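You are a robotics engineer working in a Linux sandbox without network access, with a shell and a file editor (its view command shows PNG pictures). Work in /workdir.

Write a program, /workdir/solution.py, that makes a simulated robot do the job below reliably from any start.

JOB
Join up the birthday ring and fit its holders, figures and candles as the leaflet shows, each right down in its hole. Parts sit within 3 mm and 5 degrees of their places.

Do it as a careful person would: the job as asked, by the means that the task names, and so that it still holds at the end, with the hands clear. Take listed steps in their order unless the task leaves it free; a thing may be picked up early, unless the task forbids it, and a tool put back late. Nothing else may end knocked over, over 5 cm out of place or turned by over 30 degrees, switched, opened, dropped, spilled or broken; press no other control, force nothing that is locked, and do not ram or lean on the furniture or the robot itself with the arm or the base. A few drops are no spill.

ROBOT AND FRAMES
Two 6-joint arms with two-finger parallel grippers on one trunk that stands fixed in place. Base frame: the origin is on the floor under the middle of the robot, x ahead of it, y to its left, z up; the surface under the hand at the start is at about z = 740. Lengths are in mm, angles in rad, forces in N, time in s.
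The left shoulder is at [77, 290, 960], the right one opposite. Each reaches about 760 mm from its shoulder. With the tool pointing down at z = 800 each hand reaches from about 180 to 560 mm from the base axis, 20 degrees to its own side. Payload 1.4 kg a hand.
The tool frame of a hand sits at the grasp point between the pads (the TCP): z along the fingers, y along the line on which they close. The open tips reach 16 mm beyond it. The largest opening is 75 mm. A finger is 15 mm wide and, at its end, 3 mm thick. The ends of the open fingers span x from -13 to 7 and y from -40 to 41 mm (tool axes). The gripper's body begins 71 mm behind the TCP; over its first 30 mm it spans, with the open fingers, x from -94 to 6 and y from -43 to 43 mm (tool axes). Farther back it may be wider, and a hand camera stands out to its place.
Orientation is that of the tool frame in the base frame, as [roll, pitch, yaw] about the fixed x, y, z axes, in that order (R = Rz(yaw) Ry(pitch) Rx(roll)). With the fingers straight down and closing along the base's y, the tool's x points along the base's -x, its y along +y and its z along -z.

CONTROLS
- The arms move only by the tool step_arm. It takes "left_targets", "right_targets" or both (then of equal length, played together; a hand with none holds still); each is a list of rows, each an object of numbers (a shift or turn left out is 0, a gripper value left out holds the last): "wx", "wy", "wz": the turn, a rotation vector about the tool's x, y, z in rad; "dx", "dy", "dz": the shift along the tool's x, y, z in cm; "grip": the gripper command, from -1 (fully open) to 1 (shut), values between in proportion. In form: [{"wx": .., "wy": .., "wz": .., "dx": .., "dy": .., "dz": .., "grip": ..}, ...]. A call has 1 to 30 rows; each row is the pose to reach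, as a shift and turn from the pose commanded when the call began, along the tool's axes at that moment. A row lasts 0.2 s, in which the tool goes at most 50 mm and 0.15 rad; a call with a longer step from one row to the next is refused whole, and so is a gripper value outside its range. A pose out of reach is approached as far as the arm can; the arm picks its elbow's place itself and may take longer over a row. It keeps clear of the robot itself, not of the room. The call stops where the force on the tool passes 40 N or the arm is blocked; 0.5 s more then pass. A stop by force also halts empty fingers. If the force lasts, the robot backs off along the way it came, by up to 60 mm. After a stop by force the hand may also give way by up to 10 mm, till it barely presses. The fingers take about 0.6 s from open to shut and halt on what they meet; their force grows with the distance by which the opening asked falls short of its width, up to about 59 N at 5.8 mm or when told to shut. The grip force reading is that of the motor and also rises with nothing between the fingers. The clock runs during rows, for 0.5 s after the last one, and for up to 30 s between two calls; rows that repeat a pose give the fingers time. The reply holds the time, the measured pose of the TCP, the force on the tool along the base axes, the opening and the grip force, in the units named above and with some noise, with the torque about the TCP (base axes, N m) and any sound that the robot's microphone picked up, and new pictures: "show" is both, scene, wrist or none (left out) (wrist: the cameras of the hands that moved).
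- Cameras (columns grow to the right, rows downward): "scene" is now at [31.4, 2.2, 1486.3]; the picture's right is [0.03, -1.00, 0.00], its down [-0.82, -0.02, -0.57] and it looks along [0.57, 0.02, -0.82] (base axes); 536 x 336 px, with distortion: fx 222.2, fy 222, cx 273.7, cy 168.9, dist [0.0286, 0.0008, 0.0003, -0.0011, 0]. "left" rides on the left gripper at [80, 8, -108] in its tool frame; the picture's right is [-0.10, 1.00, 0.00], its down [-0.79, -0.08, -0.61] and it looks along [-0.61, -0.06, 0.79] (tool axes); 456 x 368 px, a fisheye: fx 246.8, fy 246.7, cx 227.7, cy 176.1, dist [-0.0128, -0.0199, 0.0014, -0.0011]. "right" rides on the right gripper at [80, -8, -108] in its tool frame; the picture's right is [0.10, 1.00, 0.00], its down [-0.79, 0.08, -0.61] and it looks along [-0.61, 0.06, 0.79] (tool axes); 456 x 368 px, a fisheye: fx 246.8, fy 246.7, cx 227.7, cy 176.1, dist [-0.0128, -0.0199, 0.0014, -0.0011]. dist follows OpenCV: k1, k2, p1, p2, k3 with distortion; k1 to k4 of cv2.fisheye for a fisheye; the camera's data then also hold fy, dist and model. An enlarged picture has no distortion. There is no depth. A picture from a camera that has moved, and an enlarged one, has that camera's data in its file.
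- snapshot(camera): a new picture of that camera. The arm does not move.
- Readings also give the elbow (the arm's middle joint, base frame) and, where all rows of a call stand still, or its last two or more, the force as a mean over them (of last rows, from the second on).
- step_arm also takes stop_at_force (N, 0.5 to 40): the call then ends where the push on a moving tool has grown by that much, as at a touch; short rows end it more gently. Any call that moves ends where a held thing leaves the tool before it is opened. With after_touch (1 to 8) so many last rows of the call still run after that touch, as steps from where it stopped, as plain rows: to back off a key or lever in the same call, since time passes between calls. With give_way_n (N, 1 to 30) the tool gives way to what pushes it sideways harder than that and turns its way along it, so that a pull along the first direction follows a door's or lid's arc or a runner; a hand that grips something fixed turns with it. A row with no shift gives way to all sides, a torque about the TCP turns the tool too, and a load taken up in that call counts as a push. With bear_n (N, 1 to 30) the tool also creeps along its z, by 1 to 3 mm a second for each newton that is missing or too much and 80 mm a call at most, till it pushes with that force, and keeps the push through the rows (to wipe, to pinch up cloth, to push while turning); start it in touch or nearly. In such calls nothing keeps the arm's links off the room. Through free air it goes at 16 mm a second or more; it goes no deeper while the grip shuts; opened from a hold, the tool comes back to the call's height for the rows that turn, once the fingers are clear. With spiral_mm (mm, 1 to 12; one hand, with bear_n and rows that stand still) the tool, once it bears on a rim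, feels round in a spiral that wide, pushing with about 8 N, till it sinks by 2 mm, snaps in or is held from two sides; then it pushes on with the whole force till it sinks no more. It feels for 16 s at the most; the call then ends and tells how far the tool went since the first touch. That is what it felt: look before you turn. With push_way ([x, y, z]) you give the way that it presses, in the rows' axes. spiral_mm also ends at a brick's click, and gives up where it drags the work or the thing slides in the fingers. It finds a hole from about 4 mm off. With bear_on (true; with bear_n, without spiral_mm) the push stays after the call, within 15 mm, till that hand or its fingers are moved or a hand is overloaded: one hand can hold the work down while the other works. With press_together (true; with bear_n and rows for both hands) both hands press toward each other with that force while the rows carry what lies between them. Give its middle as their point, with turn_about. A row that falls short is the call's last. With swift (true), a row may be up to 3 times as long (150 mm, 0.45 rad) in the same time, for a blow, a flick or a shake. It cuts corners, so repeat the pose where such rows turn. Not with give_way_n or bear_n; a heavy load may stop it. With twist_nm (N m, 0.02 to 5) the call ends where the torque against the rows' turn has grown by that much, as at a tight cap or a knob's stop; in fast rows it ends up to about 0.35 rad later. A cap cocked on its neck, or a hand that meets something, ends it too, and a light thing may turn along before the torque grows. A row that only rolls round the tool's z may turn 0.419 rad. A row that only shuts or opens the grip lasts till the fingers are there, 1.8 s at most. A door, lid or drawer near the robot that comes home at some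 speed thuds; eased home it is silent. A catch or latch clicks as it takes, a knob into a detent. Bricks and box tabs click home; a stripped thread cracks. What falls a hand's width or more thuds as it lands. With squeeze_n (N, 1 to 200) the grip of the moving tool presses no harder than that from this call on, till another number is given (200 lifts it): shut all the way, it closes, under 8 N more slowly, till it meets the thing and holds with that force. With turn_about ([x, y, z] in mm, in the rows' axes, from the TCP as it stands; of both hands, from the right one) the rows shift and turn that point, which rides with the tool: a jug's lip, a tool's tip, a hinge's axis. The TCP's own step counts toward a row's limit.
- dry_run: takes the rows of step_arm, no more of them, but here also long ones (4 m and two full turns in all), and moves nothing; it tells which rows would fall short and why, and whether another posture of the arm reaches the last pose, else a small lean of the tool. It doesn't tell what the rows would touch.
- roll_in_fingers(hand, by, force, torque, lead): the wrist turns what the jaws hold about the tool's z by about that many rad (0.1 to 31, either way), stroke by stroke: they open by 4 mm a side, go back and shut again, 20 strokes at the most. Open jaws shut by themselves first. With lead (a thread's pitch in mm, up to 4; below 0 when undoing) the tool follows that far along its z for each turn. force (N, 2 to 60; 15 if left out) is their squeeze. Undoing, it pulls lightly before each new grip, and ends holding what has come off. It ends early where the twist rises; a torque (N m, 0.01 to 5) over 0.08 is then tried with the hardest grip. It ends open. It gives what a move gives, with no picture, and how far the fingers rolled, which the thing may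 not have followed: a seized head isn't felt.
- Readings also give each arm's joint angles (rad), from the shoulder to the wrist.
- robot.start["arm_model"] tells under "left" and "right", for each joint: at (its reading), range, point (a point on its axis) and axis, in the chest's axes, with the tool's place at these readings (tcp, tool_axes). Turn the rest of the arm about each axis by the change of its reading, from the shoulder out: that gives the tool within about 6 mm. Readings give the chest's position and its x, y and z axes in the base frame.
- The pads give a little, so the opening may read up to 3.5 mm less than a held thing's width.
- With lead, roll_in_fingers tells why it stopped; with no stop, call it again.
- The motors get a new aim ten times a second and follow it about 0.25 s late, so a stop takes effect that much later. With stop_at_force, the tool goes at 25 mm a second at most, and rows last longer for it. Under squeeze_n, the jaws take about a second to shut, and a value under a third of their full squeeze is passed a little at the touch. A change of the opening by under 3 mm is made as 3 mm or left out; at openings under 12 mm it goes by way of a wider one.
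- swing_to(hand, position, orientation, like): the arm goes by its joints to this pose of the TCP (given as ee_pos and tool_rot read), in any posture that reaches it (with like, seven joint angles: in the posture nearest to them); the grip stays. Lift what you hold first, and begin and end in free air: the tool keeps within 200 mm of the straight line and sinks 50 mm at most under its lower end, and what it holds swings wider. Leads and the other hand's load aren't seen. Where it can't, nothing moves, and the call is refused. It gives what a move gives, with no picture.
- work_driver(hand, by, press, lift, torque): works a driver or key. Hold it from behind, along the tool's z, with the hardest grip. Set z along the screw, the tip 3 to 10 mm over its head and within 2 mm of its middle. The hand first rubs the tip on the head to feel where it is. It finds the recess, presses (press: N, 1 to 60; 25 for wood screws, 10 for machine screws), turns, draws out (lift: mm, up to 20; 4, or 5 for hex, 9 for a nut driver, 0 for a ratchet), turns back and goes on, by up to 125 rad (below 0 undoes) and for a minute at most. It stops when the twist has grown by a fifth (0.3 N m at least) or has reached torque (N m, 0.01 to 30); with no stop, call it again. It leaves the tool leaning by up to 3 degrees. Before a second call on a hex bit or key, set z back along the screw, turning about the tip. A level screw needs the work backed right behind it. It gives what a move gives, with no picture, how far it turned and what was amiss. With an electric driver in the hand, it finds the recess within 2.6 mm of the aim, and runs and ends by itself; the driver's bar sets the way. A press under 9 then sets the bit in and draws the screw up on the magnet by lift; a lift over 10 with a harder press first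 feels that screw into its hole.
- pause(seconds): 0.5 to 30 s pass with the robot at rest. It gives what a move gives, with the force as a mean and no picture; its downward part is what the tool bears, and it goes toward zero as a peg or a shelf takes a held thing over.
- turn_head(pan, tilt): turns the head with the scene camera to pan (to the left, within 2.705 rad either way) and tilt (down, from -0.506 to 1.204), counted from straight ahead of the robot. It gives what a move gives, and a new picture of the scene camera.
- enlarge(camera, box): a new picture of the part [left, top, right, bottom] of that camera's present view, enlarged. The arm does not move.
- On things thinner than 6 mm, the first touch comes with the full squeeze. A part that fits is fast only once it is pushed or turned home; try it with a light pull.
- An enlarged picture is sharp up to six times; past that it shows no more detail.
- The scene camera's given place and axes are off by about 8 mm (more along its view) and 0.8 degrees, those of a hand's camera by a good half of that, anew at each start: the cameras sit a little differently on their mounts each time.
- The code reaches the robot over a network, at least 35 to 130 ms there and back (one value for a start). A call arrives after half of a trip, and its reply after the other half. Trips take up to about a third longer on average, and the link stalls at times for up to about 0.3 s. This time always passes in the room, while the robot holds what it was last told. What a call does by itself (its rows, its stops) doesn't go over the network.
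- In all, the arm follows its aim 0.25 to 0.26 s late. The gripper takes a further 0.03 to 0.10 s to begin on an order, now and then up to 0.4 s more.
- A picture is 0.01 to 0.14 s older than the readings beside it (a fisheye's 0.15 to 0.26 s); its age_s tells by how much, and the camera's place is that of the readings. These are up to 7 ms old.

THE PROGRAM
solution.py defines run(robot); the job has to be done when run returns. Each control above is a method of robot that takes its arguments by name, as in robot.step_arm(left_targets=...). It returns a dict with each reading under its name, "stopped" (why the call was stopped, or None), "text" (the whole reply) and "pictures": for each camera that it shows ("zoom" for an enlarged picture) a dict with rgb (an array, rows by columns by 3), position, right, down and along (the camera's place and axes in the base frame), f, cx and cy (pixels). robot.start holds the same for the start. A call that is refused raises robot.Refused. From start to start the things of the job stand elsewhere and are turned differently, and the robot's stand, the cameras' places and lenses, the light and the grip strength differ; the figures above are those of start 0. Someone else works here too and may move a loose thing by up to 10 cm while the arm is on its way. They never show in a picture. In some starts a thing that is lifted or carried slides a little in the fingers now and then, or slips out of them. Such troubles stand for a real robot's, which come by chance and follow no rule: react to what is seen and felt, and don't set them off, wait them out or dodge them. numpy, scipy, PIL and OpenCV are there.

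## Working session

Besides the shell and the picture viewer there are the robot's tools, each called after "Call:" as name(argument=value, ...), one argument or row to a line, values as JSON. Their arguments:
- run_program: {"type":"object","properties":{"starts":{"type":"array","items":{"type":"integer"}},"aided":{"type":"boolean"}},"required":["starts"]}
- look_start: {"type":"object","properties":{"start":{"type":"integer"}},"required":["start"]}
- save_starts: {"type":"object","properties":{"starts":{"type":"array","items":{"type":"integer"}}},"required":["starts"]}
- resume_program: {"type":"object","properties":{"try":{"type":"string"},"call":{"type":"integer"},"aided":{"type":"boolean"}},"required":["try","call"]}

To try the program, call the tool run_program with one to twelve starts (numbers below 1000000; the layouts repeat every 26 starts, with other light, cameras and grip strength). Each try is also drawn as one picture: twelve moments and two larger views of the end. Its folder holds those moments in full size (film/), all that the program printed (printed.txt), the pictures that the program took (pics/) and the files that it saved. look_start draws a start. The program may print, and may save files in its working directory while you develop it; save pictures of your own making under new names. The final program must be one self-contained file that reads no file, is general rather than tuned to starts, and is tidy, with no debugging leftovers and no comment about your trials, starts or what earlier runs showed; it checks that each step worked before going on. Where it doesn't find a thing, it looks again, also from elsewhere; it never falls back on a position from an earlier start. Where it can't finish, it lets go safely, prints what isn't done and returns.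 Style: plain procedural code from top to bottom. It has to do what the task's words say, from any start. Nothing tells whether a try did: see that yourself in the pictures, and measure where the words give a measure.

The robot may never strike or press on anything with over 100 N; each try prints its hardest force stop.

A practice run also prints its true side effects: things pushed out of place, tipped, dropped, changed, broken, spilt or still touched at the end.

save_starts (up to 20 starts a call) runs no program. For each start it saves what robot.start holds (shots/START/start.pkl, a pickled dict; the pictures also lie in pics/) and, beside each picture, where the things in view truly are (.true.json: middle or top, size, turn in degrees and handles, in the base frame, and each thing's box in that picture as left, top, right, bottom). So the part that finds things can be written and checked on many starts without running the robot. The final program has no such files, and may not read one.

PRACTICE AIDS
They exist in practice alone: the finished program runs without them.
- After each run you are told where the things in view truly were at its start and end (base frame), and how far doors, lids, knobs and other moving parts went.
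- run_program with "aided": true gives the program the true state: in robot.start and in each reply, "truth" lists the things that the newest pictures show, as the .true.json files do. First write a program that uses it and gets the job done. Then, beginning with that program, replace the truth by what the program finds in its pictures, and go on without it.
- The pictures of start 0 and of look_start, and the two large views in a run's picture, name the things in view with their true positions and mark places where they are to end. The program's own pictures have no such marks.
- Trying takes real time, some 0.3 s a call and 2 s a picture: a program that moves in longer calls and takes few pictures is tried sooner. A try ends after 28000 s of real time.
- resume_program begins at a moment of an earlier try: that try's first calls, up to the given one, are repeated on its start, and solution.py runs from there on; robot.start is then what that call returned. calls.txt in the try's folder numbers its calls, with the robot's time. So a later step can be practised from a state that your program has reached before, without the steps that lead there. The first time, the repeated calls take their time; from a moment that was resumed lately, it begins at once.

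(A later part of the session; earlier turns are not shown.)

```bash
cd /workdir && cat src/p6*.py
```

```text
# ---------------------------------------------------------------- picking and placing

# Where a part is aimed, beside its hole, after each time that it has come down on the rim.
RETRY_SHIFTS = [(0, 0), (0, 0), (0, 0), (-1, 0), (1, 0), (0, 1), (0, -1), (-2, 0), (2, 0)]
# Grip forces in N: light for the wax and the thin brass, firm for the wooden parts.
SQUEEZES = {**dict.fromkeys(COUNTS, 42), "holder": 20, "candle": 20}
# The program gives up after so many rounds without one more part in place, or after so many seconds.
PATIENCE = 14
TIME_LIMIT = 3600


def take_turn(hand):
    """Gives the table to one arm."""
    if hand != state["busy hand"]:
        park(state["busy hand"])
        state["busy hand"] = hand
    if not state[hand]["ready"]:
        calibrate(hand)


def surround(things, margin):
    """Points that span the things, and a margin around them."""
    skin = np.vstack([skin_of(thing)[::3] for thing in things])
    return np.vstack([skin + margin * way for way in (*np.eye(3)[:2], *-np.eye(3)[:2])])


def tool_for(kind, pose, grip, near):
    """The tool pose that has a part at that pose in that grip, turned like the tool pose near."""
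    return (spun(pose, (near @ inverse(grip))[:3, 1]) if kind in PROFILES else pose) @ grip


def headroom(thing, tool):
    """How far the tool has to rise till its fingertips are above the thing."""
    return max(skin_of(thing)[:, 2].max() - tool[2, 3] + 16, 10) + 12


def seek(hand, point, kind):
    """Looks from above for a part near the point that is not on the map. Tells whether one was found."""
    tool = lookout(hand, point)
    if tool is None:
        return False
    take_turn(hand)
    travel(hand, tool)
    open_to(hand, 75)
    view, things = hand_view(hand), state["things"]
    match_map(hand, view)
    seated = [confirm(view, kind, seat, things) for seat in open_seats(kind)]
    for thing in chain(filter(None, seated), sightings(view, kind, things)):
        if np.linalg.norm(middle(kind, thing["pose"]) - point) < 130 and is_new(view, kind, thing["pose"], things):
            things.append(dict(thing, error=thing["error"] + spread(0, 2, 3, 1)))
            return True
    return False


def doubt(thing):
    """Takes a thing off the map, as it may never have been there."""
    state["things"] = others_than(thing)
    state["doubts"].append(middle(thing["kind"], thing["pose"]))


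def overlaps_twin(thing):
    """Whether a part shares its room with another one of its kind: then both are one."""
    return thing_gap(skin_of(thing), of_kind(thing["kind"], others_than(thing))).min() < -3


def pick(plan):
    """Takes a part and lifts it. If it lies otherwise than was planned for, only the map is mended."""
    hand, thing, hold, tool = plan["hand"], plan["thing"], plan["hold"], plan["tool"]
    kind = thing["kind"]
    open_to(hand, hold["opening"])
    travel(hand, raised(tool, headroom(thing, tool)))
    for attempt in range(5):
        view = hand_view(hand, surround([thing], 8 if attempt else 16))
        turn_right_way(view, thing, others_than(thing))
        if not locate(hand, view, thing, 4 if attempt else 8) or overlaps_twin(thing):
            state["failed tools"].append(tool)
            doubt(thing)
            if not seek(hand, middle(kind, thing["pose"]), kind):
                raise RuntimeError(f"the {kind} is not where it was")
            return
        planned, tool = tool, tool_for(kind, thing["pose"], hold["grip"], tool)
        moved = np.linalg.norm(tool[:3, 3] - planned[:3, 3])
        if moved > 10 or clearance(tool, hold["opening"], others_than(thing)) < 0:
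            state["failed tools"].append(planned)
            return
        if np.linalg.norm(true_tool(hand)[:3, 3] - tool[:3, 3]) < 1.2 + 0.3 * attempt:
            break
        ease(hand, tool, 10)
    in_hand = inverse(true_tool(hand)) @ thing["pose"]
    call("step_arm", squeeze_n=SQUEEZES[kind], **{hand + "_targets": [{"grip": 1}]})
    if not -4.5 < opening_of(hand) - hold["width"] < 3:
        open_to(hand, hold["opening"])
        raise RuntimeError(f"the fingers did not close well on the {kind}")
    thing.update({"in hand": spun(in_hand, (0, 1, 0)) if kind in PROFILES else in_hand, "hold": hold,
                  "taken at": tool})
    state["held"], state["map is fresh"] = thing, False
    ease(hand, raised(tool, 24), 5, 0.7)
    check_grip(hand)


def rake(plan):
    """Pushes a part into the open with shut fingers."""
    hand, thing, tool = plan["hand"], plan["thing"], plan["tool"]
    kind = thing["kind"]
    state["failed tools"].append(tool)
    state["map is fresh"] = False
    open_to(hand, 0)
    travel(hand, raised(tool, headroom(thing, tool)))
    for height in (10, 0):
        before = middle(kind, thing["pose"])
        if not locate(hand, hand_view(hand, surround([thing], 12)), thing, 6):
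            doubt(thing)
            raise RuntimeError(f"the {kind} is not where it was")
        tool = shift(*middle(kind, thing["pose"]) - before) @ tool
        ease(hand, raised(tool, height), 5, 0)
    tool = shift(*plan["stroke"]) @ tool
    ease(hand, tool, 3, 0)
    ease(hand, raised(tool, headroom(thing, tool)), 8)


def check_grip(hand):
    if opening_of(hand) < 5:
        kind, state["held"] = state["held"]["kind"], None
        raise RuntimeError(f"the {kind} slipped out of the fingers")


def see_held(hand, view):
    """Measures how the held part sits in the fingers, if it shows there."""
    thing, tool = state["held"], view["gripper"][0]
    check_grip(hand)
    for error, reach in ((spread(4, 4, 3, 3), 6), (spread(15, 15, 8, 8), 18)):
        thing["pose"] = tool @ thing["in hand"]
        if relocate(view, thing, error, reach):
            thing["in hand"] = inverse(tool) @ thing["pose"]
            return True
    return False


def hosts_of(kind, goal):
    """The things that take a part at its goal: ring pieces, and for a candle then its holder."""
    if kind in PIECES:
        return [piece for name in PIECES[:PIECES.index(kind)] for piece in of_kind(name)]
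    groups = [[piece for name in PIECES for piece in of_kind(name)]] + [of_kind("holder")] * (kind == "candle")
    return [min(group, key=lambda host: np.linalg.norm(middle(host["kind"], host["pose"]) - goal[:3, 3]))
            for group in groups]


def exact_goal(kind, goal):
    """The seat nearest to goal; for the last piece, the pose that suits both of its joints."""
    seat = min(seats(kind), key=lambda seat: np.linalg.norm(seat[:3, 3] - goal[:3, 3]), default=None)
    if seat is None or np.linalg.norm(seat[:3, 3] - goal[:3, 3]) > 25:
        raise RuntimeError(f"the place for the {kind} has moved")
    if kind == "pink":
        socket, knob = (apply(turn("z", end), (RING_RADIUS, 10.45, 0)) for end in (-60, 60))
        ends = np.array([apply(of_kind("orange")[0]["pose"], knob), apply(seat, knob)])
        seat = seat @ turn("z", bearing(seat[:3, :3].T @ (ends[1] - ends[0])) - bearing(knob - socket))
        seat = shift(*ends.mean(0) - apply(seat, (socket + knob) / 2)) @ seat
    return seat


def carry_held(hand):
    """Puts the held part on the map where the hand is now."""
    if state["held"] is not None:
        state["held"]["pose"] = true_tool(hand) @ state["held"]["in hand"]


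def look_at_work(hand, thing, hosts):
    """Measures the things that take a part, and gives a view of the part itself."""
    pieces = [host for host in hosts if host["kind"] in PIECES]
    for piece in pieces:
        carry_held(hand)
        view = hand_view(hand, skin_of(piece))
        if piece is pieces[0]:
            found = locate(hand, view, piece, 5)
        else:
            found = relocate(view, piece, spread(0.3, 1, 1.5, 0.4), 4)
        if not found:
            raise RuntimeError(f"the {piece['kind']} piece is not where it was")
    carry_held(hand)
    holders = of_kind("holder", hosts)
    view = hand_view(hand, surround([thing, *holders], 8))
    if not all(relocate(view, holder, spread(1, 1, 1.2, 0.3), 4) for holder in holders):
        raise RuntimeError("the holder is not where it was")
    return view


def offset_from(kind, pose, goal):
    """How far a part's pegs or joints lie beside their goal, and above it."""
    if kind in PIECES:
        errors = joint_errors(pose, goal) @ goal[:3, :3]
        return np.linalg.norm(errors[:, :2], axis=1).max(), errors[:, 2].max()
    error = apply(inverse(goal), pose[:3, 3])
    return np.hypot(error[0], error[1]), error[2]


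def aimed_tool(hand):
    return tool_at(hand, commanded(hand))


def held_tool(hand, goal):
    """The tool pose that brings the held part to goal. A turned part may keep a slight lean."""
    thing = state["held"]
    kind, pose = thing["kind"], aimed_tool(hand) @ thing["in hand"]
    step = between(pose, spun(goal, pose[:3, 1]) if kind in PROFILES else goal)
    angle = np.degrees(np.linalg.norm(step[:3]))
    shares = [share for share in (1, 0.5, 0) if (1 - share) * angle < 6] if angle >= 2 else [0]
    for share in [1] if kind in PIECES else shares:
        tool = nudge(pose, np.r_[share * step[:3], step[3:]]) @ inverse(thing["in hand"])
        shortfall = np.linalg.norm(between(tool, tool_at(hand, angles_for(hand, tool))) * (60, 60, 60, 1, 1, 1))
        if shortfall < 1.5 and clearance(tool, opening_of(hand), others_than(thing)) > -3:
            return tool
    raise RuntimeError(f"the {kind} can't be brought there as it is held")


def depth_error(view, goal, excess):
    """How far off along the line of sight a part is seen, if it looks so much higher than it is."""
    ray = unit(goal[:3, 3] - view["pose"][:3, 3])
    return ray * np.clip(excess / ray[2], -3, 3)


def insert(hand, goal):
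    """Steers the held part over its seat by sight and lowers it, till it is right down.

    The aim is the height over the seat at which the part was last sent. When the part stops on the rim
    its true height is known, and that corrects the camera's sense of distance.
    """
    thing = state["held"]
    kind = thing["kind"]
    hosts, depth = hosts_of(kind, goal), DEPTHS[kind]
    aim, blocks, hovers, presses, bias = np.inf, 0, 0, 0, np.zeros(3)
    while blocks < len(RETRY_SHIFTS) and hovers < 8 and presses < 5:
        view = look_at_work(hand, thing, hosts)
        if not see_held(hand, view):
            raise RuntimeError(f"the {kind} does not show in the fingers")
        goal = exact_goal(kind, goal)
        beside, above = offset_from(kind, thing["pose"], shift(*bias + (*RETRY_SHIFTS[blocks], 0)) @ goal)
        if aim > depth:
            lined_up = aim < np.inf and beside < (0.5 if kind in PIECES else 0.8) + 0.2 * hovers
            aim, hovers = (depth - 6, 0) if lined_up else (depth + 4, hovers + 1)
        elif above > depth - (3 if aim > 0 else 5):
            bias = bias + (0.7 * depth_error(view, goal, above - depth + 0.3) if kind in PROFILES else 0)
            aim, blocks, presses = depth + 4, blocks + 1, 0
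        else:
            down = above < (1 if aim > 0 else 2.5)
            if down and (kind != "orange" or abs(chord_error(thing["pose"], hosts[0]["pose"])) < 0.4 + 0.15 * presses):
                return goal
            aim, presses = -1.5 - 1.5 * presses * (not down), presses + 1
        target = shift(*bias + (*RETRY_SHIFTS[blocks % len(RETRY_SHIFTS)], aim)) @ goal
        if aim > depth:
            ease(hand, held_tool(hand, target))
        elif aim > 0:
            ease(hand, held_tool(hand, target), 2, 0, TREMBLE_IN_PLANE)
        elif kind in PIECES:
            ease(hand, held_tool(hand, raised(goal, aim)), 3, 0)
        else:
            ease(hand, raised(aimed_tool(hand), (target - aimed_tool(hand) @ thing["in hand"])[2, 3]), 3, 0)
    raise RuntimeError(f"the {kind} did not go into its place")


def set_down(hand, goal):
    """Lowers the held part until the board bears it."""
    for height in (12, 5):
        see_held(hand, look_at_work(hand, state["held"], []))
        ease(hand, held_tool(hand, raised(goal, height)), 5)
    lower_to_touch(hand)


def lower_to_touch(hand):
    """Lowers the hand in small steps till it no longer follows."""
    thing, tool = state["held"], true_tool(hand)
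    for _ in range(12):
        skin = apply(tool @ thing["in hand"], SHAPES[thing["kind"]]["skin"])
        tool = raised(tool, -max(min(ground_gap(skin).min(), thing_gap(skin, others_than(thing)).min()) + 1, 3))
        ease(hand, tool, 5, 0)
        if true_tool(hand)[2, 3] > tool[2, 3] + 3:
            return


def let_go(hand):
    """Takes the load off, opens the fingers and lifts them clear."""
    thing = state["held"]
    tool = true_tool(hand)
    thing["pose"] = tool @ thing["in hand"]
    relax(hand)
    open_to(hand, thing["hold"]["opening"])
    state["held"] = None
    ease(hand, raised(tool, headroom(thing, tool)), 8)


def place(plan):
    """Takes the held part to its goal, lets go, and checks that it stays there."""
    hand, thing, goal = plan["hand"], plan["thing"], plan["goal"]
    kind = thing["kind"]
    resting = kind == "blue" or plan["rest"]
    tool = tool_for(kind, goal, inverse(thing["in hand"]), goal @ plan["hold"]["grip"])
    travel(hand, raised(tool, 16 + (0 if resting else DEPTHS[kind])))
    if resting:
        set_down(hand, goal)
    else:
        goal = insert(hand, goal)
    let_go(hand)
    view = look_at_work(hand, thing, [] if resting else hosts_of(kind, goal))
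    if not relocate(view, thing, spread(3, 3, 2, 2), 6):
        raise RuntimeError(f"the {kind} did not stay where it was put")
    too_high = not resting and offset_from(kind, thing["pose"], exact_goal(kind, goal))[1] > 2.8
    thing.update(sighted(view, kind, thing["pose"]), tries=0, amiss=too_high)
    if resting:
        thing["pose"] = raised(thing["pose"], BOARD_Z - lowest(kind, thing["pose"]))
    elif kind in PROFILES and not too_high:
        centre_in_seat(thing)
    state["failed tools"] = [] if is_done(thing) else state["failed tools"] + [true_tool(hand)] * (not resting)


def put_back(hand):
    """Lowers the held part where it was taken from, or as near to there as the hand gets."""
    try:
        travel(hand, raised(state["held"]["taken at"], 24))
    except RuntimeError as trouble:
        print(f"While putting back: {trouble}")
    lower_to_touch(hand)
    let_go(hand)


def plan_held(due):
    """Where the part in the fingers goes next: to its seat if its kind is due, else to a resting place."""
    hand, thing = state["busy hand"], state["held"]
    kind, others = thing["kind"], others_than(thing)
    hold = dict(thing["hold"], grip=inverse(thing["in hand"]))
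    targets = []
    if kind == due and thing.get("tries", 0) < 1 and awkwardness(kind, hold["grip"]) < 20:
        targets = [(goals, False) for goals in goal_groups(thing) if not in_the_way(kind, goals[0], state["things"])]
    targets += [(poses, True) for tilt in RESTING_TILTS.get(kind, [0]) for poses in resting_places(thing, tilt)]
    thing["tries"] = thing.get("tries", 0) + 1
    for goals, rest in targets:
        goal = best_tool(hand, kind, np.vstack([stances(kind, goal) for goal in goals]), hold, others)[2]
        if goal is not None:
            return {"thing": thing, "hand": hand, "hold": hold, "goal": goal, "rest": rest}
    return None


def look_around(kind):
    """Seeks a part with the hands' cameras: in its seats, over the board and beside it. Tells whether one was found."""
    length = state["board size"][1] / 2
    points = [middle(kind, seat) for seat in open_seats(kind)]
    points += list(apply(state["board"], [(x, y, 0) for y in np.linspace(-length - 80, length, 6) for x in (-90, 60)]))
    return any(seek("left" if point[1] > -80 else "right", point, kind) for point in points)


def empty_hand():
    """After a failed step: tries the part in the fingers once more, or else sets it down."""
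    hand = state["busy hand"]
    relax(hand)
    check_grip(hand)
    plan = plan_held(missing_steps()[0]) if state["held"].get("tries", 0) < 4 else None
    if plan is None:
        put_back(hand)
    else:
        place(plan)


def work():
    """Moves parts, in the leaflet's order, as long as that goes well."""
    failures = len(state["failed tools"])
    for _ in range(40):
        missing = missing_steps()
        if not missing or len(state["failed tools"]) > failures + 2 or state["reply"]["t"] > TIME_LIMIT:
            return
        plan = plan_step(missing[0])
        if plan is not None:
            take_turn(plan["hand"])
            if "stroke" in plan:
                return rake(plan)
            pick(plan)
            if state["held"] is not None:
                place(plan)
        elif len(of_kind(missing[0])) == COUNTS[missing[0]]:
            for thing in [thing for thing in of_kind(missing[0]) if not is_done(thing)]:
                doubt(thing)
            raise RuntimeError(f"there is no way to move the {missing[0]}")
        elif not look_around(missing[0]):
            raise RuntimeError(f"a {missing[0]} can't be found")


def withdraw():
    """Leaves nothing in the fingers, and the hands clear."""
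    hand = state["busy hand"]
    for _ in range(3):
        try:
            if state["held"] is not None:
                put_back(hand)
            park(hand)
            return
        except (RuntimeError, state["robot"].Refused) as trouble:
            print(f"While withdrawing: {trouble}")


def set_up(robot):
    state.clear()
    state.update({"robot": robot, "reply": robot.start, "things": [], "held": None, "busy hand": "left",
                  "failed tools": [], "doubts": [], "head": None, "aims": HEAD_AIMS})
    for hand in SIDES:
        lens = as_view(call("snapshot", camera=hand)["pictures"][hand])
        mount = inverse(read_tool(hand)) @ lens["pose"]
        state[hand] = {"fit": USUAL_FIT, "drift": np.eye(4), "lag": np.zeros(6), "command": read_tool(hand),
                       "lens": lens, "given mount": mount, "mount": mount, "mount found": 0.0, "ready": False}


def run(robot):
    set_up(robot)
    most_done, vain_rounds = 0, 0
    while vain_rounds < PATIENCE and state["reply"]["t"] < TIME_LIMIT:
        try:
            if state["held"] is not None:
                empty_hand()
            if most_done < 2 and vain_rounds % 3 == 2:
                forget_map()
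            survey()
            work()
            if state["map is fresh"] and not missing_steps():
                break
        except (RuntimeError, ValueError, LookupError, cv2.error, robot.Refused) as trouble:
            print(f"Trying again: {trouble}")
            state["failed tools"].append(true_tool(state["busy hand"]))
        done = sum(is_done(thing) for thing in state["things"])
        most_done, vain_rounds = max(done, most_done), 0 if done > most_done else vain_rounds + 1
    withdraw()
    missing = missing_steps()
    print("Not done: " + ", ".join(missing) if missing else "The ring is complete.")
```

```bash
cd /workdir && cat src/p5*.py; cat tmp/q10.py; cat tmp/mk2.sh
```

```text
# ---------------------------------------------------------------- moving
# A step that goes wrong raises RuntimeError; the main loop then takes stock and goes on from there.

PARKING = {"left": (88, -3, 93, 80, 0, 0), "right": (-42, -3, 93, 80, 0, 0)}
# A tremble of about the joints' dead band, in degrees, lets them settle free of their friction.
TREMBLE = np.array([0.2, 0.5, -0.4, 0.4, 0.3, 0.3])
# The joints that move the tool sideways have play; to keep a sideways aim, they are left still.
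TREMBLE_IN_PLANE = TREMBLE * (0, 1, 1, 1, 0, 0)


def call(name, **arguments):
    reply = getattr(state["robot"], name)(**arguments)
    if "left_ee_pos" in reply:
        state["reply"] = reply
    return reply


def commanded(hand):
    """The joint readings that the present command aims at."""
    return joint_angles(hand, state[hand]["command"]) + state[hand]["lag"]


def play(hand, path):
    """Takes the arm through a list of joint angles, one row each."""
    arm = state[hand]
    for first in range(0, len(path), 30):
        poses = [joint_frames(hand, angles)[-1] for angles in path[first:first + 30]]
        steps = [between(np.eye(4), inverse(arm["command"]) @ pose) * (1, 1, 1, 0.1, 0.1, 0.1) for pose in poses]
        rows = [dict(zip(("wx", "wy", "wz", "dx", "dy", "dz"), step.tolist())) for step in steps]
        stopped = call("step_arm", **{hand + "_targets": rows})["stopped"]
        arm["command"] = read_tool(hand) if stopped else poses[-1]
        if stopped:
            raise RuntimeError(f"the {hand} arm was stopped: {stopped}")


def gap_between(hand, a, b):
    """The turn (degrees) and the shift of the tool between two sets of joint angles."""
    step = between(joint_frames(hand, a)[-1], joint_frames(hand, b)[-1])
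    return np.degrees(np.linalg.norm(step[:3])), np.linalg.norm(step[3:])


def smooth_leg(hand, marks):
    """Rows along a line of joint angles that start and end gently."""
    gaps = np.array([gap_between(hand, a, b) for a, b in zip(marks, marks[1:])])
    times = np.r_[0, np.cumsum((gaps / (5.2, 36)).max(1) + 1e-6)]
    count = int(times[-1] + 2.5)
    speeds = np.minimum(1, np.minimum(np.arange(count) + 0.5, count - np.arange(count) - 0.5) / 1.5)
    moments = np.cumsum(speeds) / speeds.sum() * times[-1]
    return list(np.array([np.interp(moments, times, joint) for joint in np.transpose(marks)]).T)


def relax(hand):
    """Takes the command back to where the arm has got to, so that it no longer presses."""
    arm = state[hand]
    arm["lag"] = np.zeros(6)
    play(hand, smooth_leg(hand, np.linspace(commanded(hand), joint_angles(hand, read_tool(hand)), 8)))


def settle(hand, path, gain, tremble=TREMBLE):
    """Plays a path, trembles at its end, and learns by gain how far the arm rests from its command."""
    arm = state[hand]
    sizes = np.r_[np.full(len(path) - 1, 1.6), np.linspace(1.7, 0.4, 12), 0]
    rows = np.vstack([path, [path[-1]] * 12]) - arm["lag"]
    play(hand, rows + np.outer(sizes * (-1) ** np.arange(len(rows)), tremble))
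    miss = between(joint_frames(hand, path[-1])[-1], read_tool(hand))
    if gain and (np.linalg.norm(miss * (120, 120, 120, 1, 1, 1)) > 22 or miss[5] > 8):
        state["failed tools"].append(tool_at(hand, path[-1]))
        relax(hand)
        raise RuntimeError(f"the {hand} arm was held up")
    arm["lag"] = np.clip(arm["lag"] + gain * (joint_angles(hand, read_tool(hand)) - path[-1]), -1.5, 1.5)


def ease(hand, tool, pace=6.0, gain=0.3, tremble=TREMBLE):
    """A short, exact move, at pace mm a row. The gain is 0 where it may end in touch."""
    start, end = commanded(hand), angles_for(hand, tool)
    angle, length = gap_between(hand, start, end)
    settle(hand, np.linspace(start, end, int(max(length / pace, angle / 2)) + 2)[1:], gain, tremble)


def free_passage(hand, angles):
    """Whether the gripper and what it holds are well clear of all else at these angles."""
    tool, held = tool_at(hand, angles), state["held"] if hand == state["busy hand"] else None
    others = others_than(held)
    if held is not None:
        skin = apply(tool @ held["in hand"], SHAPES[held["kind"]]["skin"])
        if min(room_gap(skin).min(), thing_gap(skin, others).min()) < 14:
            return False
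    return clear_of_trunk(joint_frames(hand, angles)[-1]) and clearance(tool, opening_of(hand), others) > 14


def column(hand, tool, top):
    """Joint angles from a tool pose straight up to the height top."""
    rise = max(top - tool[2, 3], 0)
    return [angles_for(hand, raised(tool, height)) for height in np.linspace(0, rise, int(rise / 20) + 2)]


def travel(hand, tool):
    """Up, across as low as is safe, and down to a tool pose in free air."""
    arm = state[hand]
    arm["drift"] = np.eye(4)
    start = tool_at(hand, commanded(hand))
    for top in np.arange(min(start[2, 3], tool[2, 3]), 1060, 15):
        up, down = column(hand, start, top), column(hand, tool, top)[::-1]
        angle, length = gap_between(hand, up[-1], down[0])
        count = int(max(length / 14, angle / 5, np.abs(up[-1] - down[0]).max() / 6)) + 2
        across = np.linspace(up[-1], down[0], count)
        if all(free_passage(hand, angles) for angles in across[np.argsort(np.arange(count) % 4)]):
            break
    path = [row for leg in (up, across, down) if np.ptp(leg, axis=0).max() > 0.05 for row in smooth_leg(hand, leg)]
    play(hand, [angles - arm["lag"] for angles in path])
    settle(hand, [down[-1]], 0.8 if state["held"] is not None else 0.5)


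def park(hand):
    """Lifts the hand and takes it out of the head camera's view and of the other arm's way."""
    arm, pose = state[hand], joint_frames(hand, PARKING[hand])[-1]
    arm["drift"], arm["lag"] = np.eye(4), np.zeros(6)
    if np.linalg.norm(read_tool(hand)[:3, 3] - pose[:3, 3]) < 30:
        return
    start = tool_at(hand, commanded(hand))
    if start[2, 3] < 940:
        play(hand, smooth_leg(hand, column(hand, start, 990)))
    marks = np.linspace(commanded(hand), PARKING[hand], 20)
    play(hand, smooth_leg(hand, marks))
    call("swing_to", hand=hand, position=pose[:3, 3].tolist(),
         orientation=Rotation.from_matrix(pose[:3, :3]).as_euler("xyz").tolist())
    arm["command"] = pose


def open_to(hand, opening):
    if abs(opening_of(hand) - opening) > 3:
        call("step_arm", **{hand + "_targets": [{"grip": float(np.clip(1 - opening / 37.5, -1, 1))}]})


# ---------------------------------------------------------------- looking

HEAD_AIMS = [{"pan": 0.3, "tilt": 1.0}, {"pan": 0.15, "tilt": 0.9}, {"pan": 0.45, "tilt": 0.95}]
WORK_AREA = (150, -420), (720, 820)
# How true the map is as a whole, and the share of its edges that has to show in a hand's view.
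MAP_ERROR = spread(0.4, 0.3, 1.0, 0.8)
MAP_MATCH = 0.5
# The outer edge of a finger on the camera's side, as (y from the pad, z).
FINGER_EDGE = np.array([(0, 15.7), (2.2, 15.7), (3.2, 14.5), (7.6, -11), (20.4, -42)])


def as_view(picture):
    axes = Rotation.from_matrix(np.transpose([picture["right"], picture["down"], picture["along"]]))
    return {"image": cv2.GaussianBlur(np.asarray(picture["rgb"], np.float32), (0, 0), 0.7), "f": picture["f"],
            "centre": np.array([picture["cx"], picture["cy"]]), "pose": frame(axes.as_matrix(), picture["position"])}


def enlarged(camera, low, high):
    return as_view(call("enlarge", camera=camera, box=np.r_[low, high].astype(int).tolist())["pictures"]["zoom"])


def head_view():
    """A sharp picture of the work area, joined from enlarged ones."""
    whole = as_view(call("turn_head", **state["aims"][0])["pictures"]["scene"])
    (near, right), (far, left) = WORK_AREA
    pixels = project(whole, [(x, y, BOARD_Z) for x in np.linspace(near, far, 20) for y in np.linspace(right, left, 40)])
    size = np.array(whole["image"].shape[1::-1])
    pixels = np.clip(pixels, 1, size - 2)
    tile = np.array([116, 73])
    views = [enlarged("scene", pixels.min(0), pixels.max(0))]
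    for top in np.arange(pixels[:, 1].min(), pixels[:, 1].max() - 20, tile[1] - 6):
        band = pixels[(pixels[:, 1] > top + 8) & (pixels[:, 1] < top + tile[1] - 8), 0]
        count = int(np.ceil((np.ptp(band) - 20) / (tile[0] - 6)))
        for centre in (band.min() + band.max()) / 2 + (np.arange(count) - (count - 1) / 2) * (tile[0] - 6):
            low = np.clip((centre - tile[0] / 2, top), 0, size - tile)
            views.append(enlarged("scene", low, low + tile))
    return mosaic(views)


def anchor_map(view):
    """Finds the board and the ring pieces, and from them how far off the head camera's pose is."""
    find_board(dict(view))
    best = [(kind, *result) for kind in PIECES for result in search(view, kind, [0], [])[:1]]
    pieces = [sighted(view, kind, pose) for kind, score, pose in best if score > 0.65]
    correction = head_correction(view, pieces)
    find_board(dict(view, pose=correction @ view["pose"]))
    for piece in pieces:
        piece["pose"] = shifted_to_level(correction @ view["pose"], correction @ piece["pose"])
    state["head"], state["things"] = correction, pieces


def forget_map():
    """Has the map made anew, with the head aimed otherwise."""
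    state.pop("board", None)
    state.update({"head": None, "things": [], "doubts": [], "aims": state["aims"][1:] + state["aims"][:1]})
    for hand in SIDES:
        state[hand]["ready"] = False


def survey():
    """Parks the arms and maps all things anew with the head camera."""
    for hand in sorted(SIDES, key=lambda hand: hand != state["busy hand"]):
        park(hand)
    view = head_view()
    if state["head"] is None:
        anchor_map(view)
    view["pose"] = state["head"] @ view["pose"]
    # The second round knows what hides what.
    state["things"], state["map is fresh"] = take_stock(view, take_stock(view, state["things"])), True


def shifted_to_level(camera, pose):
    eye, point = camera[:3, 3], apply(pose, (74, 0, 0))
    return shift(*(eye - point) * (BOARD_Z - point[2]) / (eye[2] - point[2])) @ pose


def hand_view(hand, points=None):
    """A picture of the hand's camera, enlarged to the points, or else a wide one."""
    arm = state[hand]
    lens = arm["lens"]
    low, high = lens["centre"] - 150, lens["centre"] + 150
    if points is not None:
        local = apply(inverse(true_tool(hand) @ arm["mount"]), points)
        radius = np.hypot(local[:, 0], local[:, 1]) + 1e-6
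        offsets = lens["f"] * local[:, :2] * (np.arctan2(radius, local[:, 2]) / radius)[:, None]
        offsets = offsets[np.linalg.norm(offsets, axis=1) < 205]
        if len(offsets):
            centre = lens["centre"] + (offsets.min(0) + offsets.max(0)) / 2
            half = np.maximum(np.ptp(offsets, axis=0) / 2 + 8, 38)
            low, high = centre - half, centre + half
    view = enlarged(hand, np.maximum(low, 0), np.minimum(high, lens["image"].shape[1::-1]))
    view["angles"] = joint_angles(hand, read_tool(hand))
    aim_view(hand, view)
    return view


def aim_view(hand, view):
    tool = tool_at(hand, view["angles"])
    view["pose"], view["gripper"] = tool @ state[hand]["mount"], (tool, opening_of(hand))


def fit_mount(hand, view):
    """Finds from the open fingers in a view where the camera truly sits on the gripper."""
    arm = state[hand]
    line, way = along_loop(FINGER_EDGE, 0.7)
    count = int(np.linalg.norm(np.diff(FINGER_EDGE, axis=0), axis=1).sum() / 0.7)
    line, way = line[:count] + (opening_of(hand) / 2, 0), way[:count]
    to_camera = inverse(arm["given mount"])
    points = apply(to_camera, np.vstack([np.c_[np.full(count, 6.5), line * (side, 1)] for side in (-1, 1)]))
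    ways = np.vstack([np.c_[np.zeros(count), way * (side, 1)] for side in (-1, 1)]) @ to_camera[:3, :3].T
    plain = dict(view, pose=np.eye(4))
    fits = []
    for _, offset in best_shifts(plain, *edge_pixels(plain, np.eye(4), points, ways), view["f"] / 10, 4):
        start = shift(*offset * points[:, 2].mean() / view["f"], 0)
        fits.append(fit_edges(plain, start, points, ways, np.eye(4), spread(0.5, 0.5, 5, 5), (10, 8, 6, 4, 3, 2, 2)))
    pose, _, found = max(fits, key=lambda fit: fit[2])
    if found > arm["mount found"]:
        arm["mount"], arm["mount found"] = arm["given mount"] @ inverse(pose), found
        aim_view(hand, view)


def fit_slopes(hand, view, pose):
    """How the place at which a view shows a pose depends on the arm's fit, and how unsure that makes it."""
    arm = state[hand]
    riding = inverse(fitted_tool(hand, view["angles"], arm["fit"])) @ pose
    slopes = np.transpose([between(pose, fitted_tool(hand, view["angles"], arm["fit"] + step) @ riding)
                           for step in 0.01 * np.eye(len(USUAL_FIT))]) / 0.01
    return slopes, slopes @ arm["fit error"] @ slopes.T + JOINT_PLAY


def learn(hand, view, slopes, weight, miss, tool):
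    """Mends the arm's fit by what a view has missed, once for each travel. The drift makes up the rest."""
    arm = state[hand]
    if np.allclose(arm["drift"], np.eye(4)):
        gain = arm["fit error"] @ slopes.T @ weight
        arm["fit"] = arm["fit"] + gain @ miss
        arm["fit error"] = arm["fit error"] - gain @ slopes @ arm["fit error"]
    arm["drift"] = tool @ inverse(fitted_tool(hand, view["angles"], arm["fit"]))
    aim_view(hand, view)


def map_outline(view):
    """The edges of all mapped things that show in the view, in the base frame."""
    rows = [np.zeros((0, 6))]
    for thing in state["things"]:
        points, ways = outline(view, thing["kind"], thing["pose"], others_than(thing))
        rows.append(np.c_[apply(thing["pose"], points), ways @ thing["pose"][:3, :3].T])
    rows = np.vstack(rows)
    return np.hsplit(rows[in_picture(view, project(view, rows[:, :3]))], 2)


def match_map(hand, view):
    """Lays the whole map over a wide view and learns from that how far off the arm is. Tells whether it fits."""
    points, ways = map_outline(view)
    if len(points) < 150:
        return False
    pose = shift(*points.mean(0))
    points = points - pose[:3, 3]
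    slopes, arm_error = fit_slopes(hand, view, pose)
    error, ray = arm_error + MAP_ERROR, view["pose"][:3, 2]
    starts = []
    for guess in (nudge(pose, np.r_[roll * ray, depth * ray]) for roll in (0, -0.05, 0.05) for depth in (0, -12, 12)):
        starts += [(score, shifted_in_view(view, pose[:3, 3], guess, offset, error))
                   for score, offset in best_shifts(view, *edge_pixels(view, guess, points, ways), view["f"] / 4, 2)]
    fits = [fit_edges(view, start, points, ways, pose, 4 * error, (12, 10, 8, 6, 5, 4, 3, 3, 2, 2))
            for _, start in sorted(starts, key=lambda start: -start[0])[:6] + [(0, pose)]]
    seen, information, found = max(fits, key=lambda fit: fit[2])
    if found < MAP_MATCH:
        return False
    weight = information @ np.linalg.inv(np.eye(6) + error @ information)
    learn(hand, view, slopes, weight, between(seen, pose), pose @ inverse(seen) @ view["gripper"][0])
    return True


def locate(hand, view, thing, reach):
    """Measures a thing in a hand's view, and shares the surprise between its pose and the arm's errors.

    The thing stays on the level on which it rests, and the parts that are already joined move as one.
    """
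    kind, pose = thing["kind"], thing["pose"]
    slopes, arm_error = fit_slopes(hand, view, pose)
    error = arm_error + thing["error"]
    reach += min(2.5 * np.sqrt(np.diag(error)[3:].max()), 20)
    seen, information, match = measure(view, kind, pose, 4 * error, others_than(thing), reach)
    if match < GOOD_MATCH:
        return False
    seen = spun(seen, pose[:3, 1]) if kind in PROFILES else seen
    miss = between(seen, pose)
    weight = information @ np.linalg.inv(np.eye(6) + error @ information)
    weight *= min(1.0, (15 / max(miss @ weight @ miss, 1e-9)) ** 2)
    found = nudge(seen, arm_error @ weight @ miss)
    if lies_flat(kind, pose):
        found = laid_flat(kind, found)
    elif is_done(thing):
        found = shift(*(found - pose)[:2, 3], 0) @ pose
    else:
        found = stood_up(kind, found) if stands(kind, pose) else found
        found = raised(found, LEVELS[np.abs(LEVELS - lowest(kind, pose)).argmin()] - lowest(kind, found))
    move_together(list(filter(is_done, state["things"])) if is_done(thing) else [thing], found @ inverse(pose))
    learn(hand, view, slopes, weight, miss, found @ inverse(seen) @ view["gripper"][0])
    return True


def relocate(view, thing, error, reach):
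    """Measures a thing in a view whose pose is taken as true."""
    pose, _, found = measure(view, thing["kind"], thing["pose"], error, others_than(thing), reach)
    if found >= GOOD_MATCH:
        thing["pose"] = pose
    return found >= GOOD_MATCH


def lookout(hand, point, swerve=0.0, tilts=range(-20, 41, 10)):
    """A tool pose high above the things, from which the camera sees the point; None if there is none."""
    heading = bearing(point - shoulder(hand)) + swerve
    tools = np.array([shift(*point) @ pointing(heading, tilt) @ shift(90, 0, -110) for tilt in tilts])
    tools[:, 2, 3] = np.maximum(tools[:, 2, 3], 900)
    costs = strain(hand, tools)
    return tools[costs.argmin()] if np.isfinite(costs.min()) else None


def calibrate(hand):
    """Learns the arm's errors from a few wide views of the things that the head camera has placed."""
    arm = state[hand]
    arm.update({"fit": USUAL_FIT, "fit error": np.diag(FIT_SPREAD ** 2)})
    open_to(hand, 75)
    parts = [thing for thing in state["things"] if thing["kind"] in PROFILES] or state["things"]
    centre = np.median([middle(thing["kind"], thing["pose"]) for thing in parts], axis=0)
    spots = [(centre, 0), (apply(state["board"], (0, 0, 20)), 25), (centre - (80, 0, 20), -25)]
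    matches = 0
    for point, swerve in spots[::(-1) ** len(state["failed tools"])]:
        tool = lookout(hand, point, swerve * SIDES[hand])
        if tool is not None:
            travel(hand, tool)
            view = hand_view(hand)
            fit_mount(hand, view)
            matches += match_map(hand, view)
    if matches < 2 or arm["mount found"] < GOOD_MATCH:
        raise RuntimeError(f"the {hand} hand's camera could not be calibrated")
    arm["ready"] = True
exec(open('/workdir/dev/mod.py').read())
import re
rows=[]
for run in sorted(glob.glob('/workdir/runs/02[014]_start*/trace.pkl')):
    V=pickle.load(open(run,'rb'))[1];L=open(run[:-3]+'txt').read().split('\n');cur=None
    for l in L:
        m=re.search(r'PLACE #(\d+) (orange|pink)',l)
        if m: cur=dict(n=int(m.group(1)),kind=m.group(2),b=0,a=[],t0=float(l[:7]))
        m=re.search(r'offset beside ([\d.]+) above ([-\d.]+)',l)
        if m and cur: cur['a'].append(float(m.group(2)))
        m=re.search(r'ease \[\s*([-\d.]+)\s+([-\d.]+)\s+([-\d.]+)\s*\] err \[\s*([-\d.]+)\s+([-\d.]+)\s+([-\d.]+)',l)
        if m and cur and float(m.group(3))<-7 and float(m.group(6))>2.5 and cur['a'] and cur['a'][-1]>21: cur['b']+=1
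        if cur and ('placed;' in l or '!!' in l):
            if len(cur['a'])>2:
                v=[v for v in V if v['n']>cur['n'] and v['tag']!='head' and any(f['kind']==cur['kind'] for f in v['fits'])][1];f=[f for f in v['fits'] if f['kind']==cur['kind']][-1]
                def off(a):
                    l=apply(inverse(f['cam'])@f['pose'],apply(turn('z',a),(90,10,20)));r=np.hypot(l[0],l[1]);return 247*l[:2]*np.arctan2(r,l[2])/r
                G=inverse(f['pose'])@f['gripper'][0];p=apply(G,(0,0,10));ang=bearing(p)
                rows.append((cur['kind'][0],int(np.sign((turn('z',-ang)@G)[1,0])),int(round(ang/5)*5),int(tilt_of(G)),'s(%d,%d) k(%d,%d)'%(*off(-60),*off(60)),'b%d n%d%s'%(cur['b'],len(cur['a']),'!' if '!!' in l else ''),run[-12:-10]))
            cur=None
for r in sorted(rows): print(*r,end=' | ')
#!/bin/bash
# mk2.sh TROUBLE seeds... : two processes
export OMP_NUM_THREADS=1 OPENBLAS_NUM_THREADS=1; cd /workdir; T=$1; shift
echo "$@" | tr ' ' '\n' | xargs -P2 -n1 timeout 300 python3 dev/mock.py $T 2>&1 | cut -c1-${W:-520}
```

```bash
cd /workdir && python3 tmp/q10.py 2>&1 | tr '|' '\n' | cut -c1-70 | paste - - | head -60; cat dev/mock.py | head -120
```

```text
o -1 45 0 s(190,-162) k(5,35) b0 n9! 54 	 o -1 45 2 s(194,-161) k(5,34) b0 n9! 54 
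 o -1 45 19 s(226,-145) k(6,20) b2 n20 54 	 o 1 -45 -9 s(3,13) k(-207,-106) b1 n10 41 
 o 1 -45 0 s(-5,22) k(-234,-88) b0 n6 89 	 o 1 -45 25 s(-2,11) k(-266,-53) b3 n16 39 
 o 1 -30 4 s(0,34) k(-209,-113) b0 n5 37 	 o 1 -30 4 s(1,41) k(-201,-100) b1 n8 63 
 o 1 -15 4 s(-13,63) k(-193,-132) b0 n6 47 	 o 1 -15 4 s(-14,58) k(-188,-126) b3 n15 61 
 o 1 -15 4 s(-23,51) k(-188,-126) b0 n5 62 	 o 1 -15 40 s(-19,12) k(-233,-48) b0 n7 50 
 o 1 0 4 s(-34,61) k(-140,-133) b0 n6 68 	 o 1 0 4 s(-35,68) k(-150,-134) b0 n7 45 
 o 1 0 4 s(-36,67) k(-148,-136) b2 n15 42 	 o 1 0 4 s(-38,71) k(-145,-124) b0 n4 43 
 o 1 0 5 s(-26,68) k(-135,-137) b0 n4 48 	 o 1 0 5 s(-26,73) k(-139,-134) b0 n7 29 
 o 1 0 5 s(-37,63) k(-140,-126) b0 n6 33 	 o 1 0 10 s(-24,64) k(-140,-127) b0 n6 38 
 o 1 0 14 s(-29,55) k(-144,-113) b0 n6 57 	 o 1 0 15 s(-27,53) k(-154,-142) b3 n12 27 
 o 1 0 20 s(-30,49) k(-156,-102) b0 n5 40 	 o 1 0 20 s(-35,45) k(-166,-118) b1 n13 44 
 o 1 0 24 s(-30,36) k(-159,-112) b1 n9 34 	 o 1 0 24 s(-34,44) k(-163,-82) b2 n10 26 
 o 1 15 4 s(-50,81) k(-88,-111) b0 n5 30 	 o 1 15 19 s(-45,50) k(-88,-116) b0 n5 58 
 o 1 15 20 s(-52,49) k(-102,-105) b0 n6 32 	 o 1 45 20 s(-98,53) k(-17,-48) b1 n10 49 
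 p -1 -15 5 s(47,-107) k(100,70) b1 n11 48 	 p -1 0 4 s(61,-137) k(65,65) b0 n10 33 
 p -1 0 4 s(64,-136) k(65,70) b0 n6 43 	 p -1 0 4 s(66,-144) k(67,69) b0 n10 54 
 p -1 0 4 s(70,-147) k(69,66) b1 n10 45 	 p -1 0 4 s(71,-150) k(73,63) b0 n4 32 
 p -1 0 4 s(73,-147) k(74,68) b0 n5 41 	 p -1 0 4 s(74,-134) k(73,69) b0 n9 40 
 p -1 0 4 s(77,-148) k(76,64) b2 n16 34 	 p -1 0 4 s(81,-151) k(77,72) b0 n13 47 
 p -1 0 4 s(84,-142) k(82,69) b0 n6 38 	 p -1 0 4 s(92,-162) k(85,67) b2 n17 27 
 p -1 0 4 s(94,-158) k(83,61) b0 n8 58 	 p -1 0 5 s(71,-147) k(74,68) b0 n4 61 
 p -1 0 5 s(80,-137) k(77,71) b0 n7 30 	 p -1 0 9 s(67,-141) k(67,53) b3 n14 68 
 p -1 0 10 s(72,-144) k(69,59) b0 n5 42 	 p -1 15 2 s(107,-149) k(44,66) b0 n7 26 
 p -1 15 2 s(111,-159) k(43,74) b0 n6 89 	 p -1 15 4 s(105,-166) k(39,58) b0 n5 62 
 p -1 15 4 s(119,-165) k(45,67) b1 n10 39 	 p -1 15 4 s(120,-163) k(49,57) b0 n6 37 
 p -1 15 4 s(120,-168) k(47,57) b2 n11 49 	 p -1 15 4 s(122,-143) k(49,65) b0 n5 63 
 p -1 15 5 s(135,-165) k(57,65) b0 n4 29 	 p -1 30 3 s(160,-176) k(27,49) b2 n11 44 
 p -1 45 0 s(192,-152) k(15,37) b0 n7 57 	 p -1 45 0 s(192,-159) k(10,37) b0 n5 50 
 p -1 45 0 s(205,-164) k(14,41) b9 n29! 47 	 
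# mock.py TROUBLE layout... : logic-level simulator (no pictures; vision = truth + noise). Traces in tmp/mock/N/
import glob,pickle,sys,os,copy,time
SRC=''.join(open(f).read() for f in sorted(glob.glob('/workdir/src/p*.py')))
MOCK=r'''
rng=np.random.default_rng(SEED);EV=[]
W=pickle.load(open(f'/workdir/tmp/mos/{LAYOUT}.world','rb'))
TT=[dict(kind=t['kind'],pose=t['pose'].copy()) for t in W['things']]
def ev(*a): EV.append(' '.join(map(str,a)));tprint('EVENT',*a)
def rnd(a,p): return nudge(np.eye(4),rng.normal(size=6)*np.r_[np.radians([a]*3),[p]*3])
def about(P,c,D): return shift(*c)@D@shift(*-c)@P
for t in TT:
    k=t['kind'];t['pose']=nudge(t['pose'],np.zeros(6))
    if k in PIECES and lean(t['pose'])<3: t['pose']=laid_flat(k,t['pose'])
    elif k in PROFILES:
        if lean(t['pose'])<10: t['pose']=shift(*t['pose'][:3,3])
        t['pose']=raised(t['pose'],LEVELS[abs(LEVELS-lowest(k,t['pose'])).argmin()]-lowest(k,t['pose']))
def wground(P):
    l=apply(inverse(W['board']),P);return np.where((abs(l[...,:2])<W['board size']/2).all(-1),BOARD_Z,TABLE_Z)
def tseats(k): return seats(k,TT)
def drop(t,far,tilts=None):
    k=t['kind'];c=middle(k,t['pose'])
    for i in range(300):
        p=c[:2]+rng.normal(size=2)*(far+i*.3);tl=RESTING_TILTS.get(k,[0]);tl=rng.choice(tl if tilts is None else tilts)
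        P=resting_pose(k,(*p,0),tl,rng.uniform(0,360) if far else bearing(t['pose'][:3,0 if k in PIECES else 2]));s=apply(P,SHAPES[k]['skin']);P=raised(P,(wground(s)-s[:,2]).max())
        if thing_gap(apply(P,SHAPES[k]['skin']),[o for o in TT if o is not t]).min()>0 and 220<p[0]<600 and -300<p[1]<680: break
    t['pose']=P
class Robot:
    class Refused(Exception): pass
    def __init__(s):
        s.t=0;s.a={};s.held=None;s.moved=False
        for h in SIDES:
            P=shift(310,130*SIDES[h],1000)@pointing(0,0)
            G=frame(Rotation.from_matrix([[-.1*SIDES[h],-.79,-.61],[1,-.08*SIDES[h],-.06*SIDES[h]],[0,-.61,.79]]).as_matrix(),(80,8*SIDES[h],-108))
            s.a[h]=dict(cmd=P,read=P,w=75.1,fit=USUAL_FIT+FIT_SPREAD*rng.normal(size=13)*.5,given=G,mount=G@rnd(.3,3));s.go(h,P)
        s.head=frame(Rotation.from_matrix([[.3,-.8,.53],[-.96,-.25,.16],[0,-.55,-.83]]).as_matrix(),(26,22,1490));s.headtrue=s.head@rnd(.1,3)
        s.start=s.reply()
    def reply(s,stopped=None,**k):
        r=dict(t=s.t,stopped=stopped,text='',**k)
        for h,a in s.a.items(): r.update({h+'_ee_pos':a['read'][:3,3].tolist(),h+'_tool_rot':Rotation.from_matrix(a['read'][:3,:3]).as_euler('xyz').tolist(),h+'_width':a['w'],h+'_contact_force':0})
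        return r
    def go(s,h,P):
        a=s.a[h];q=np.clip(joint_angles(h,P),*JOINT_LIMITS)+np.array([0,.25,.2,0,0,0])+rng.normal(size=6)*.07
        a['read']=joint_frames(h,q)[-1];a['true']=shift(*1.5*np.sin(q[:3]/25))@fitted_tool(h,q,a['fit'])
        if s.held and s.held[0]==h:
            _,t,G=s.held;k=t['kind'];P=a['true']@G;d=np.zeros(3);sk=apply(P,SHAPES[k]['skin']);d[2]=max(0,(wground(sk)-sk[:,2]).max())
            for S in tseats(k) if k!='blue' else []:
                b,up=offset_from0(k,P,S);dep=DEPTHS[k]
                if b<12 and up<dep:
                    t['in']=t.get('in') or b<CAPTURE.get(k,1.9)
                    d[2]=max(d[2],(0 if t['in'] else dep)-up)
                    if t['in'] and k in PROFILES and b>.7: d[:2]=(S[:2,3]-P[:2,3])*(1-.7/b)
                    break
            else: t['in']=False
            a['true']=shift(*d)@a['true'];a['read']=shift(*d)@a['read'];t['pose']=a['true']@G
    def check(s,h):
        a=s.a[h];t=s.held[1] if s.held and s.held[0]==h else None;O=[o for o in TT if o is not t]
        pts=apply(a['true'],np.vstack([finger_skin(a['w']),BODY_SKIN]))
        if pts[:,2].min()>900 and t is None: return
        g=min((pts[:,2]-wground(pts)).min(),thing_gap(pts,O).min())
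        if g<-2.5: ev('HIT gripper %.1f'%g,min(O,key=lambda o:thing_gap(pts,[o]).min())['kind'],a['true'][:3,3].round())
        if t is not None:
            g=thing_gap(skin_of(t),O).min()
            if g<-3.5: ev('HIT held %.1f'%g,t['kind'],t['pose'][:3,3].round())
        o=s.a['left' if h=='right' else 'right']
        if np.linalg.norm(o['true'][:3,3]-a['true'][:3,3])<170: ev('HANDS near')
    def grip(s,h,g):
        a=s.a[h];w=(1-g)*37.5
        if w>a['w']:
            a['w']=w
            if s.held and s.held[0]==h:
                t=s.held[1];k=t['kind'];s.held=None
                if t.get('in'):
                    S=min(tseats(k),key=lambda S:offset_from0(k,t['pose'],S)[0]);t['pose']=about(S,middle(k,S),shift(*rng.normal(size=2)*.3,0));t['in']=False
                else:
                    sk=skin_of(t);up=(sk[:,2]-wground(sk)).min();tl=min(RESTING_TILTS.get(k,[0]),key=lambda x:abs(x-lean(t['pose'])))
                    if up>4 or abs(tl-lean(t['pose']))>12: ev('BAD RELEASE',k,'%.1f'%up,int(lean(t['pose'])));drop(t,15)
                    else: drop(t,0,[tl])
            return
        for t in TT:
            if t['kind'] in RACKS or w>5: continue
            ys=np.arange(-a['w']/2,a['w']/2,.25);G=np.array([[(x,y,z) for y in ys] for x in (-6,-3,0,3,6) for z in (15.5,13,10,6,2)])
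            ins=(distance(t['kind'],t['pose'],apply(a['true'],G))<0).any(0)
            if ins.any():
                lo,hi=ys[ins].min(),ys[ins].max();a['w']=hi-lo-.7;s.held=(h,t,rnd(.2,.2)@shift(0,-(lo+hi)/2,0)@inverse(a['true'])@t['pose']);t['in']=True;return
        a['w']=w
    def step_arm(s,left_targets=None,right_targets=None,squeeze_n=None):
        h='left' if left_targets else 'right';rows=left_targets or right_targets;a=s.a[h];C=last=a['cmd'];chk=C;assert len(rows)<=30
        Ps=[C@nudge(np.eye(4),np.array([r.get(k,0) for k in('wx','wy','wz','dx','dy','dz')])*(1,1,1,10,10,10)) for r in rows]
        for P,Q in zip([C]+Ps,Ps):
            d=between(P,Q)
            if np.linalg.norm(d[:3])>.15 or np.linalg.norm(d[3:])>50: ev('REFUSED',d.round(2));raise s.Refused('step too long')
        for r,P in zip(rows,Ps):
            s.t+=.2;a['cmd']=P;far=np.linalg.norm(P[:3,3]-chk[:3,3])>8
            if 'grip' in r: s.grip(h,r['grip']);s.t+=1;continue
            s.go(h,P)
            if far or r is rows[-1]: s.check(h);chk=P
            if far and s.held and s.held[0]==h and not s.held[1].get('in') and rng.random()<TROUBLE*.012:
                t=s.held[1]
                if rng.random()<.4:
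                    s.held=None;a['w']=.3;drop(t,20);ev('slip',t['kind'],t['pose'][:3,3].round(),int(lean(t['pose'])));a['cmd']=a['read'];return s.reply('the thing left the tool')
                s.held=(h,t,shift(0,0,2)@about(s.held[2],np.array([0,0,10.]),turn('y',rng.normal()*5)));ev('slide',t['kind'])
            if far and not s.held and rng.random()<TROUBLE*.002:
                t=rng.choice([t for t in TT if t['kind'] not in RACKS+('blue',) and not is_seated(t,TT)] or [None]) if False else None
                L=[t for t in TT if t['kind'] not in (*RACKS,'blue') and not is_seated(t,TT) and np.linalg.norm(middle(t['kind'],t['pose'])-a['true'][:3,3])>150]
                if L: t=L[rng.integers(len(L))];drop(t,45,[0]);ev('moved',t['kind'])
        s.t+=.6;return s.reply()
    def pause(s,seconds): s.t+=seconds;return s.reply()
    def swing_to(s,hand,position,orientation):
        s.a[hand]['cmd']=P=frame(Rotation.from_euler('xyz',orientation).as_matrix(),position);s.go(hand,P);return s.reply()
    def pic(s,h,f=246.8,c=(227.7,176.1)):
        P=s.a[h]['read']@s.a[h]['given'];return dict(rgb=np.zeros((456,456,3),np.uint8),f=f,cx=c[0],cy=c[1],right=P[:3,0],down=P[:3,1],along=P[:3,2],position=P[:3,3])
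    def snapshot(s,camera): p=s.pic(camera);p['rgb']=p['rgb'][:368];return dict(pictures={camera:p})
    def enlarge(s,camera,box):
        b=(np.reshape(box,(2,2))-(227.7,176.1))/246.8;e=np.tan(np.clip(b,-1.3,1.3));f=456/(e[1]-e[0]).max()
        return dict(pictures=dict(zoom=s.pic(camera,f,228-f*e.mean(0))))
CAPTURE=dict(holder=2.2,candle=1.6,orange=1.4,pink=1.6)
offset_from0=offset_from;R=Robot();state['reply']=R.start
def enlarged(camera,low,high):
    p=call('enlarge',camera=camera,box=np.r_[low,high].astype(int).tolist())['pictures']['zoom']
    return dict(image=p['rgb'],f=p['f'],centre=np.array([p['cx'],p['cy']]),pose=frame(np.transpose([p['right'],p['down'],p['along']]),p['position']),true=R.a[camera]['true']@R.a[camera]['mount'],bias=rng.normal(size=3))
```

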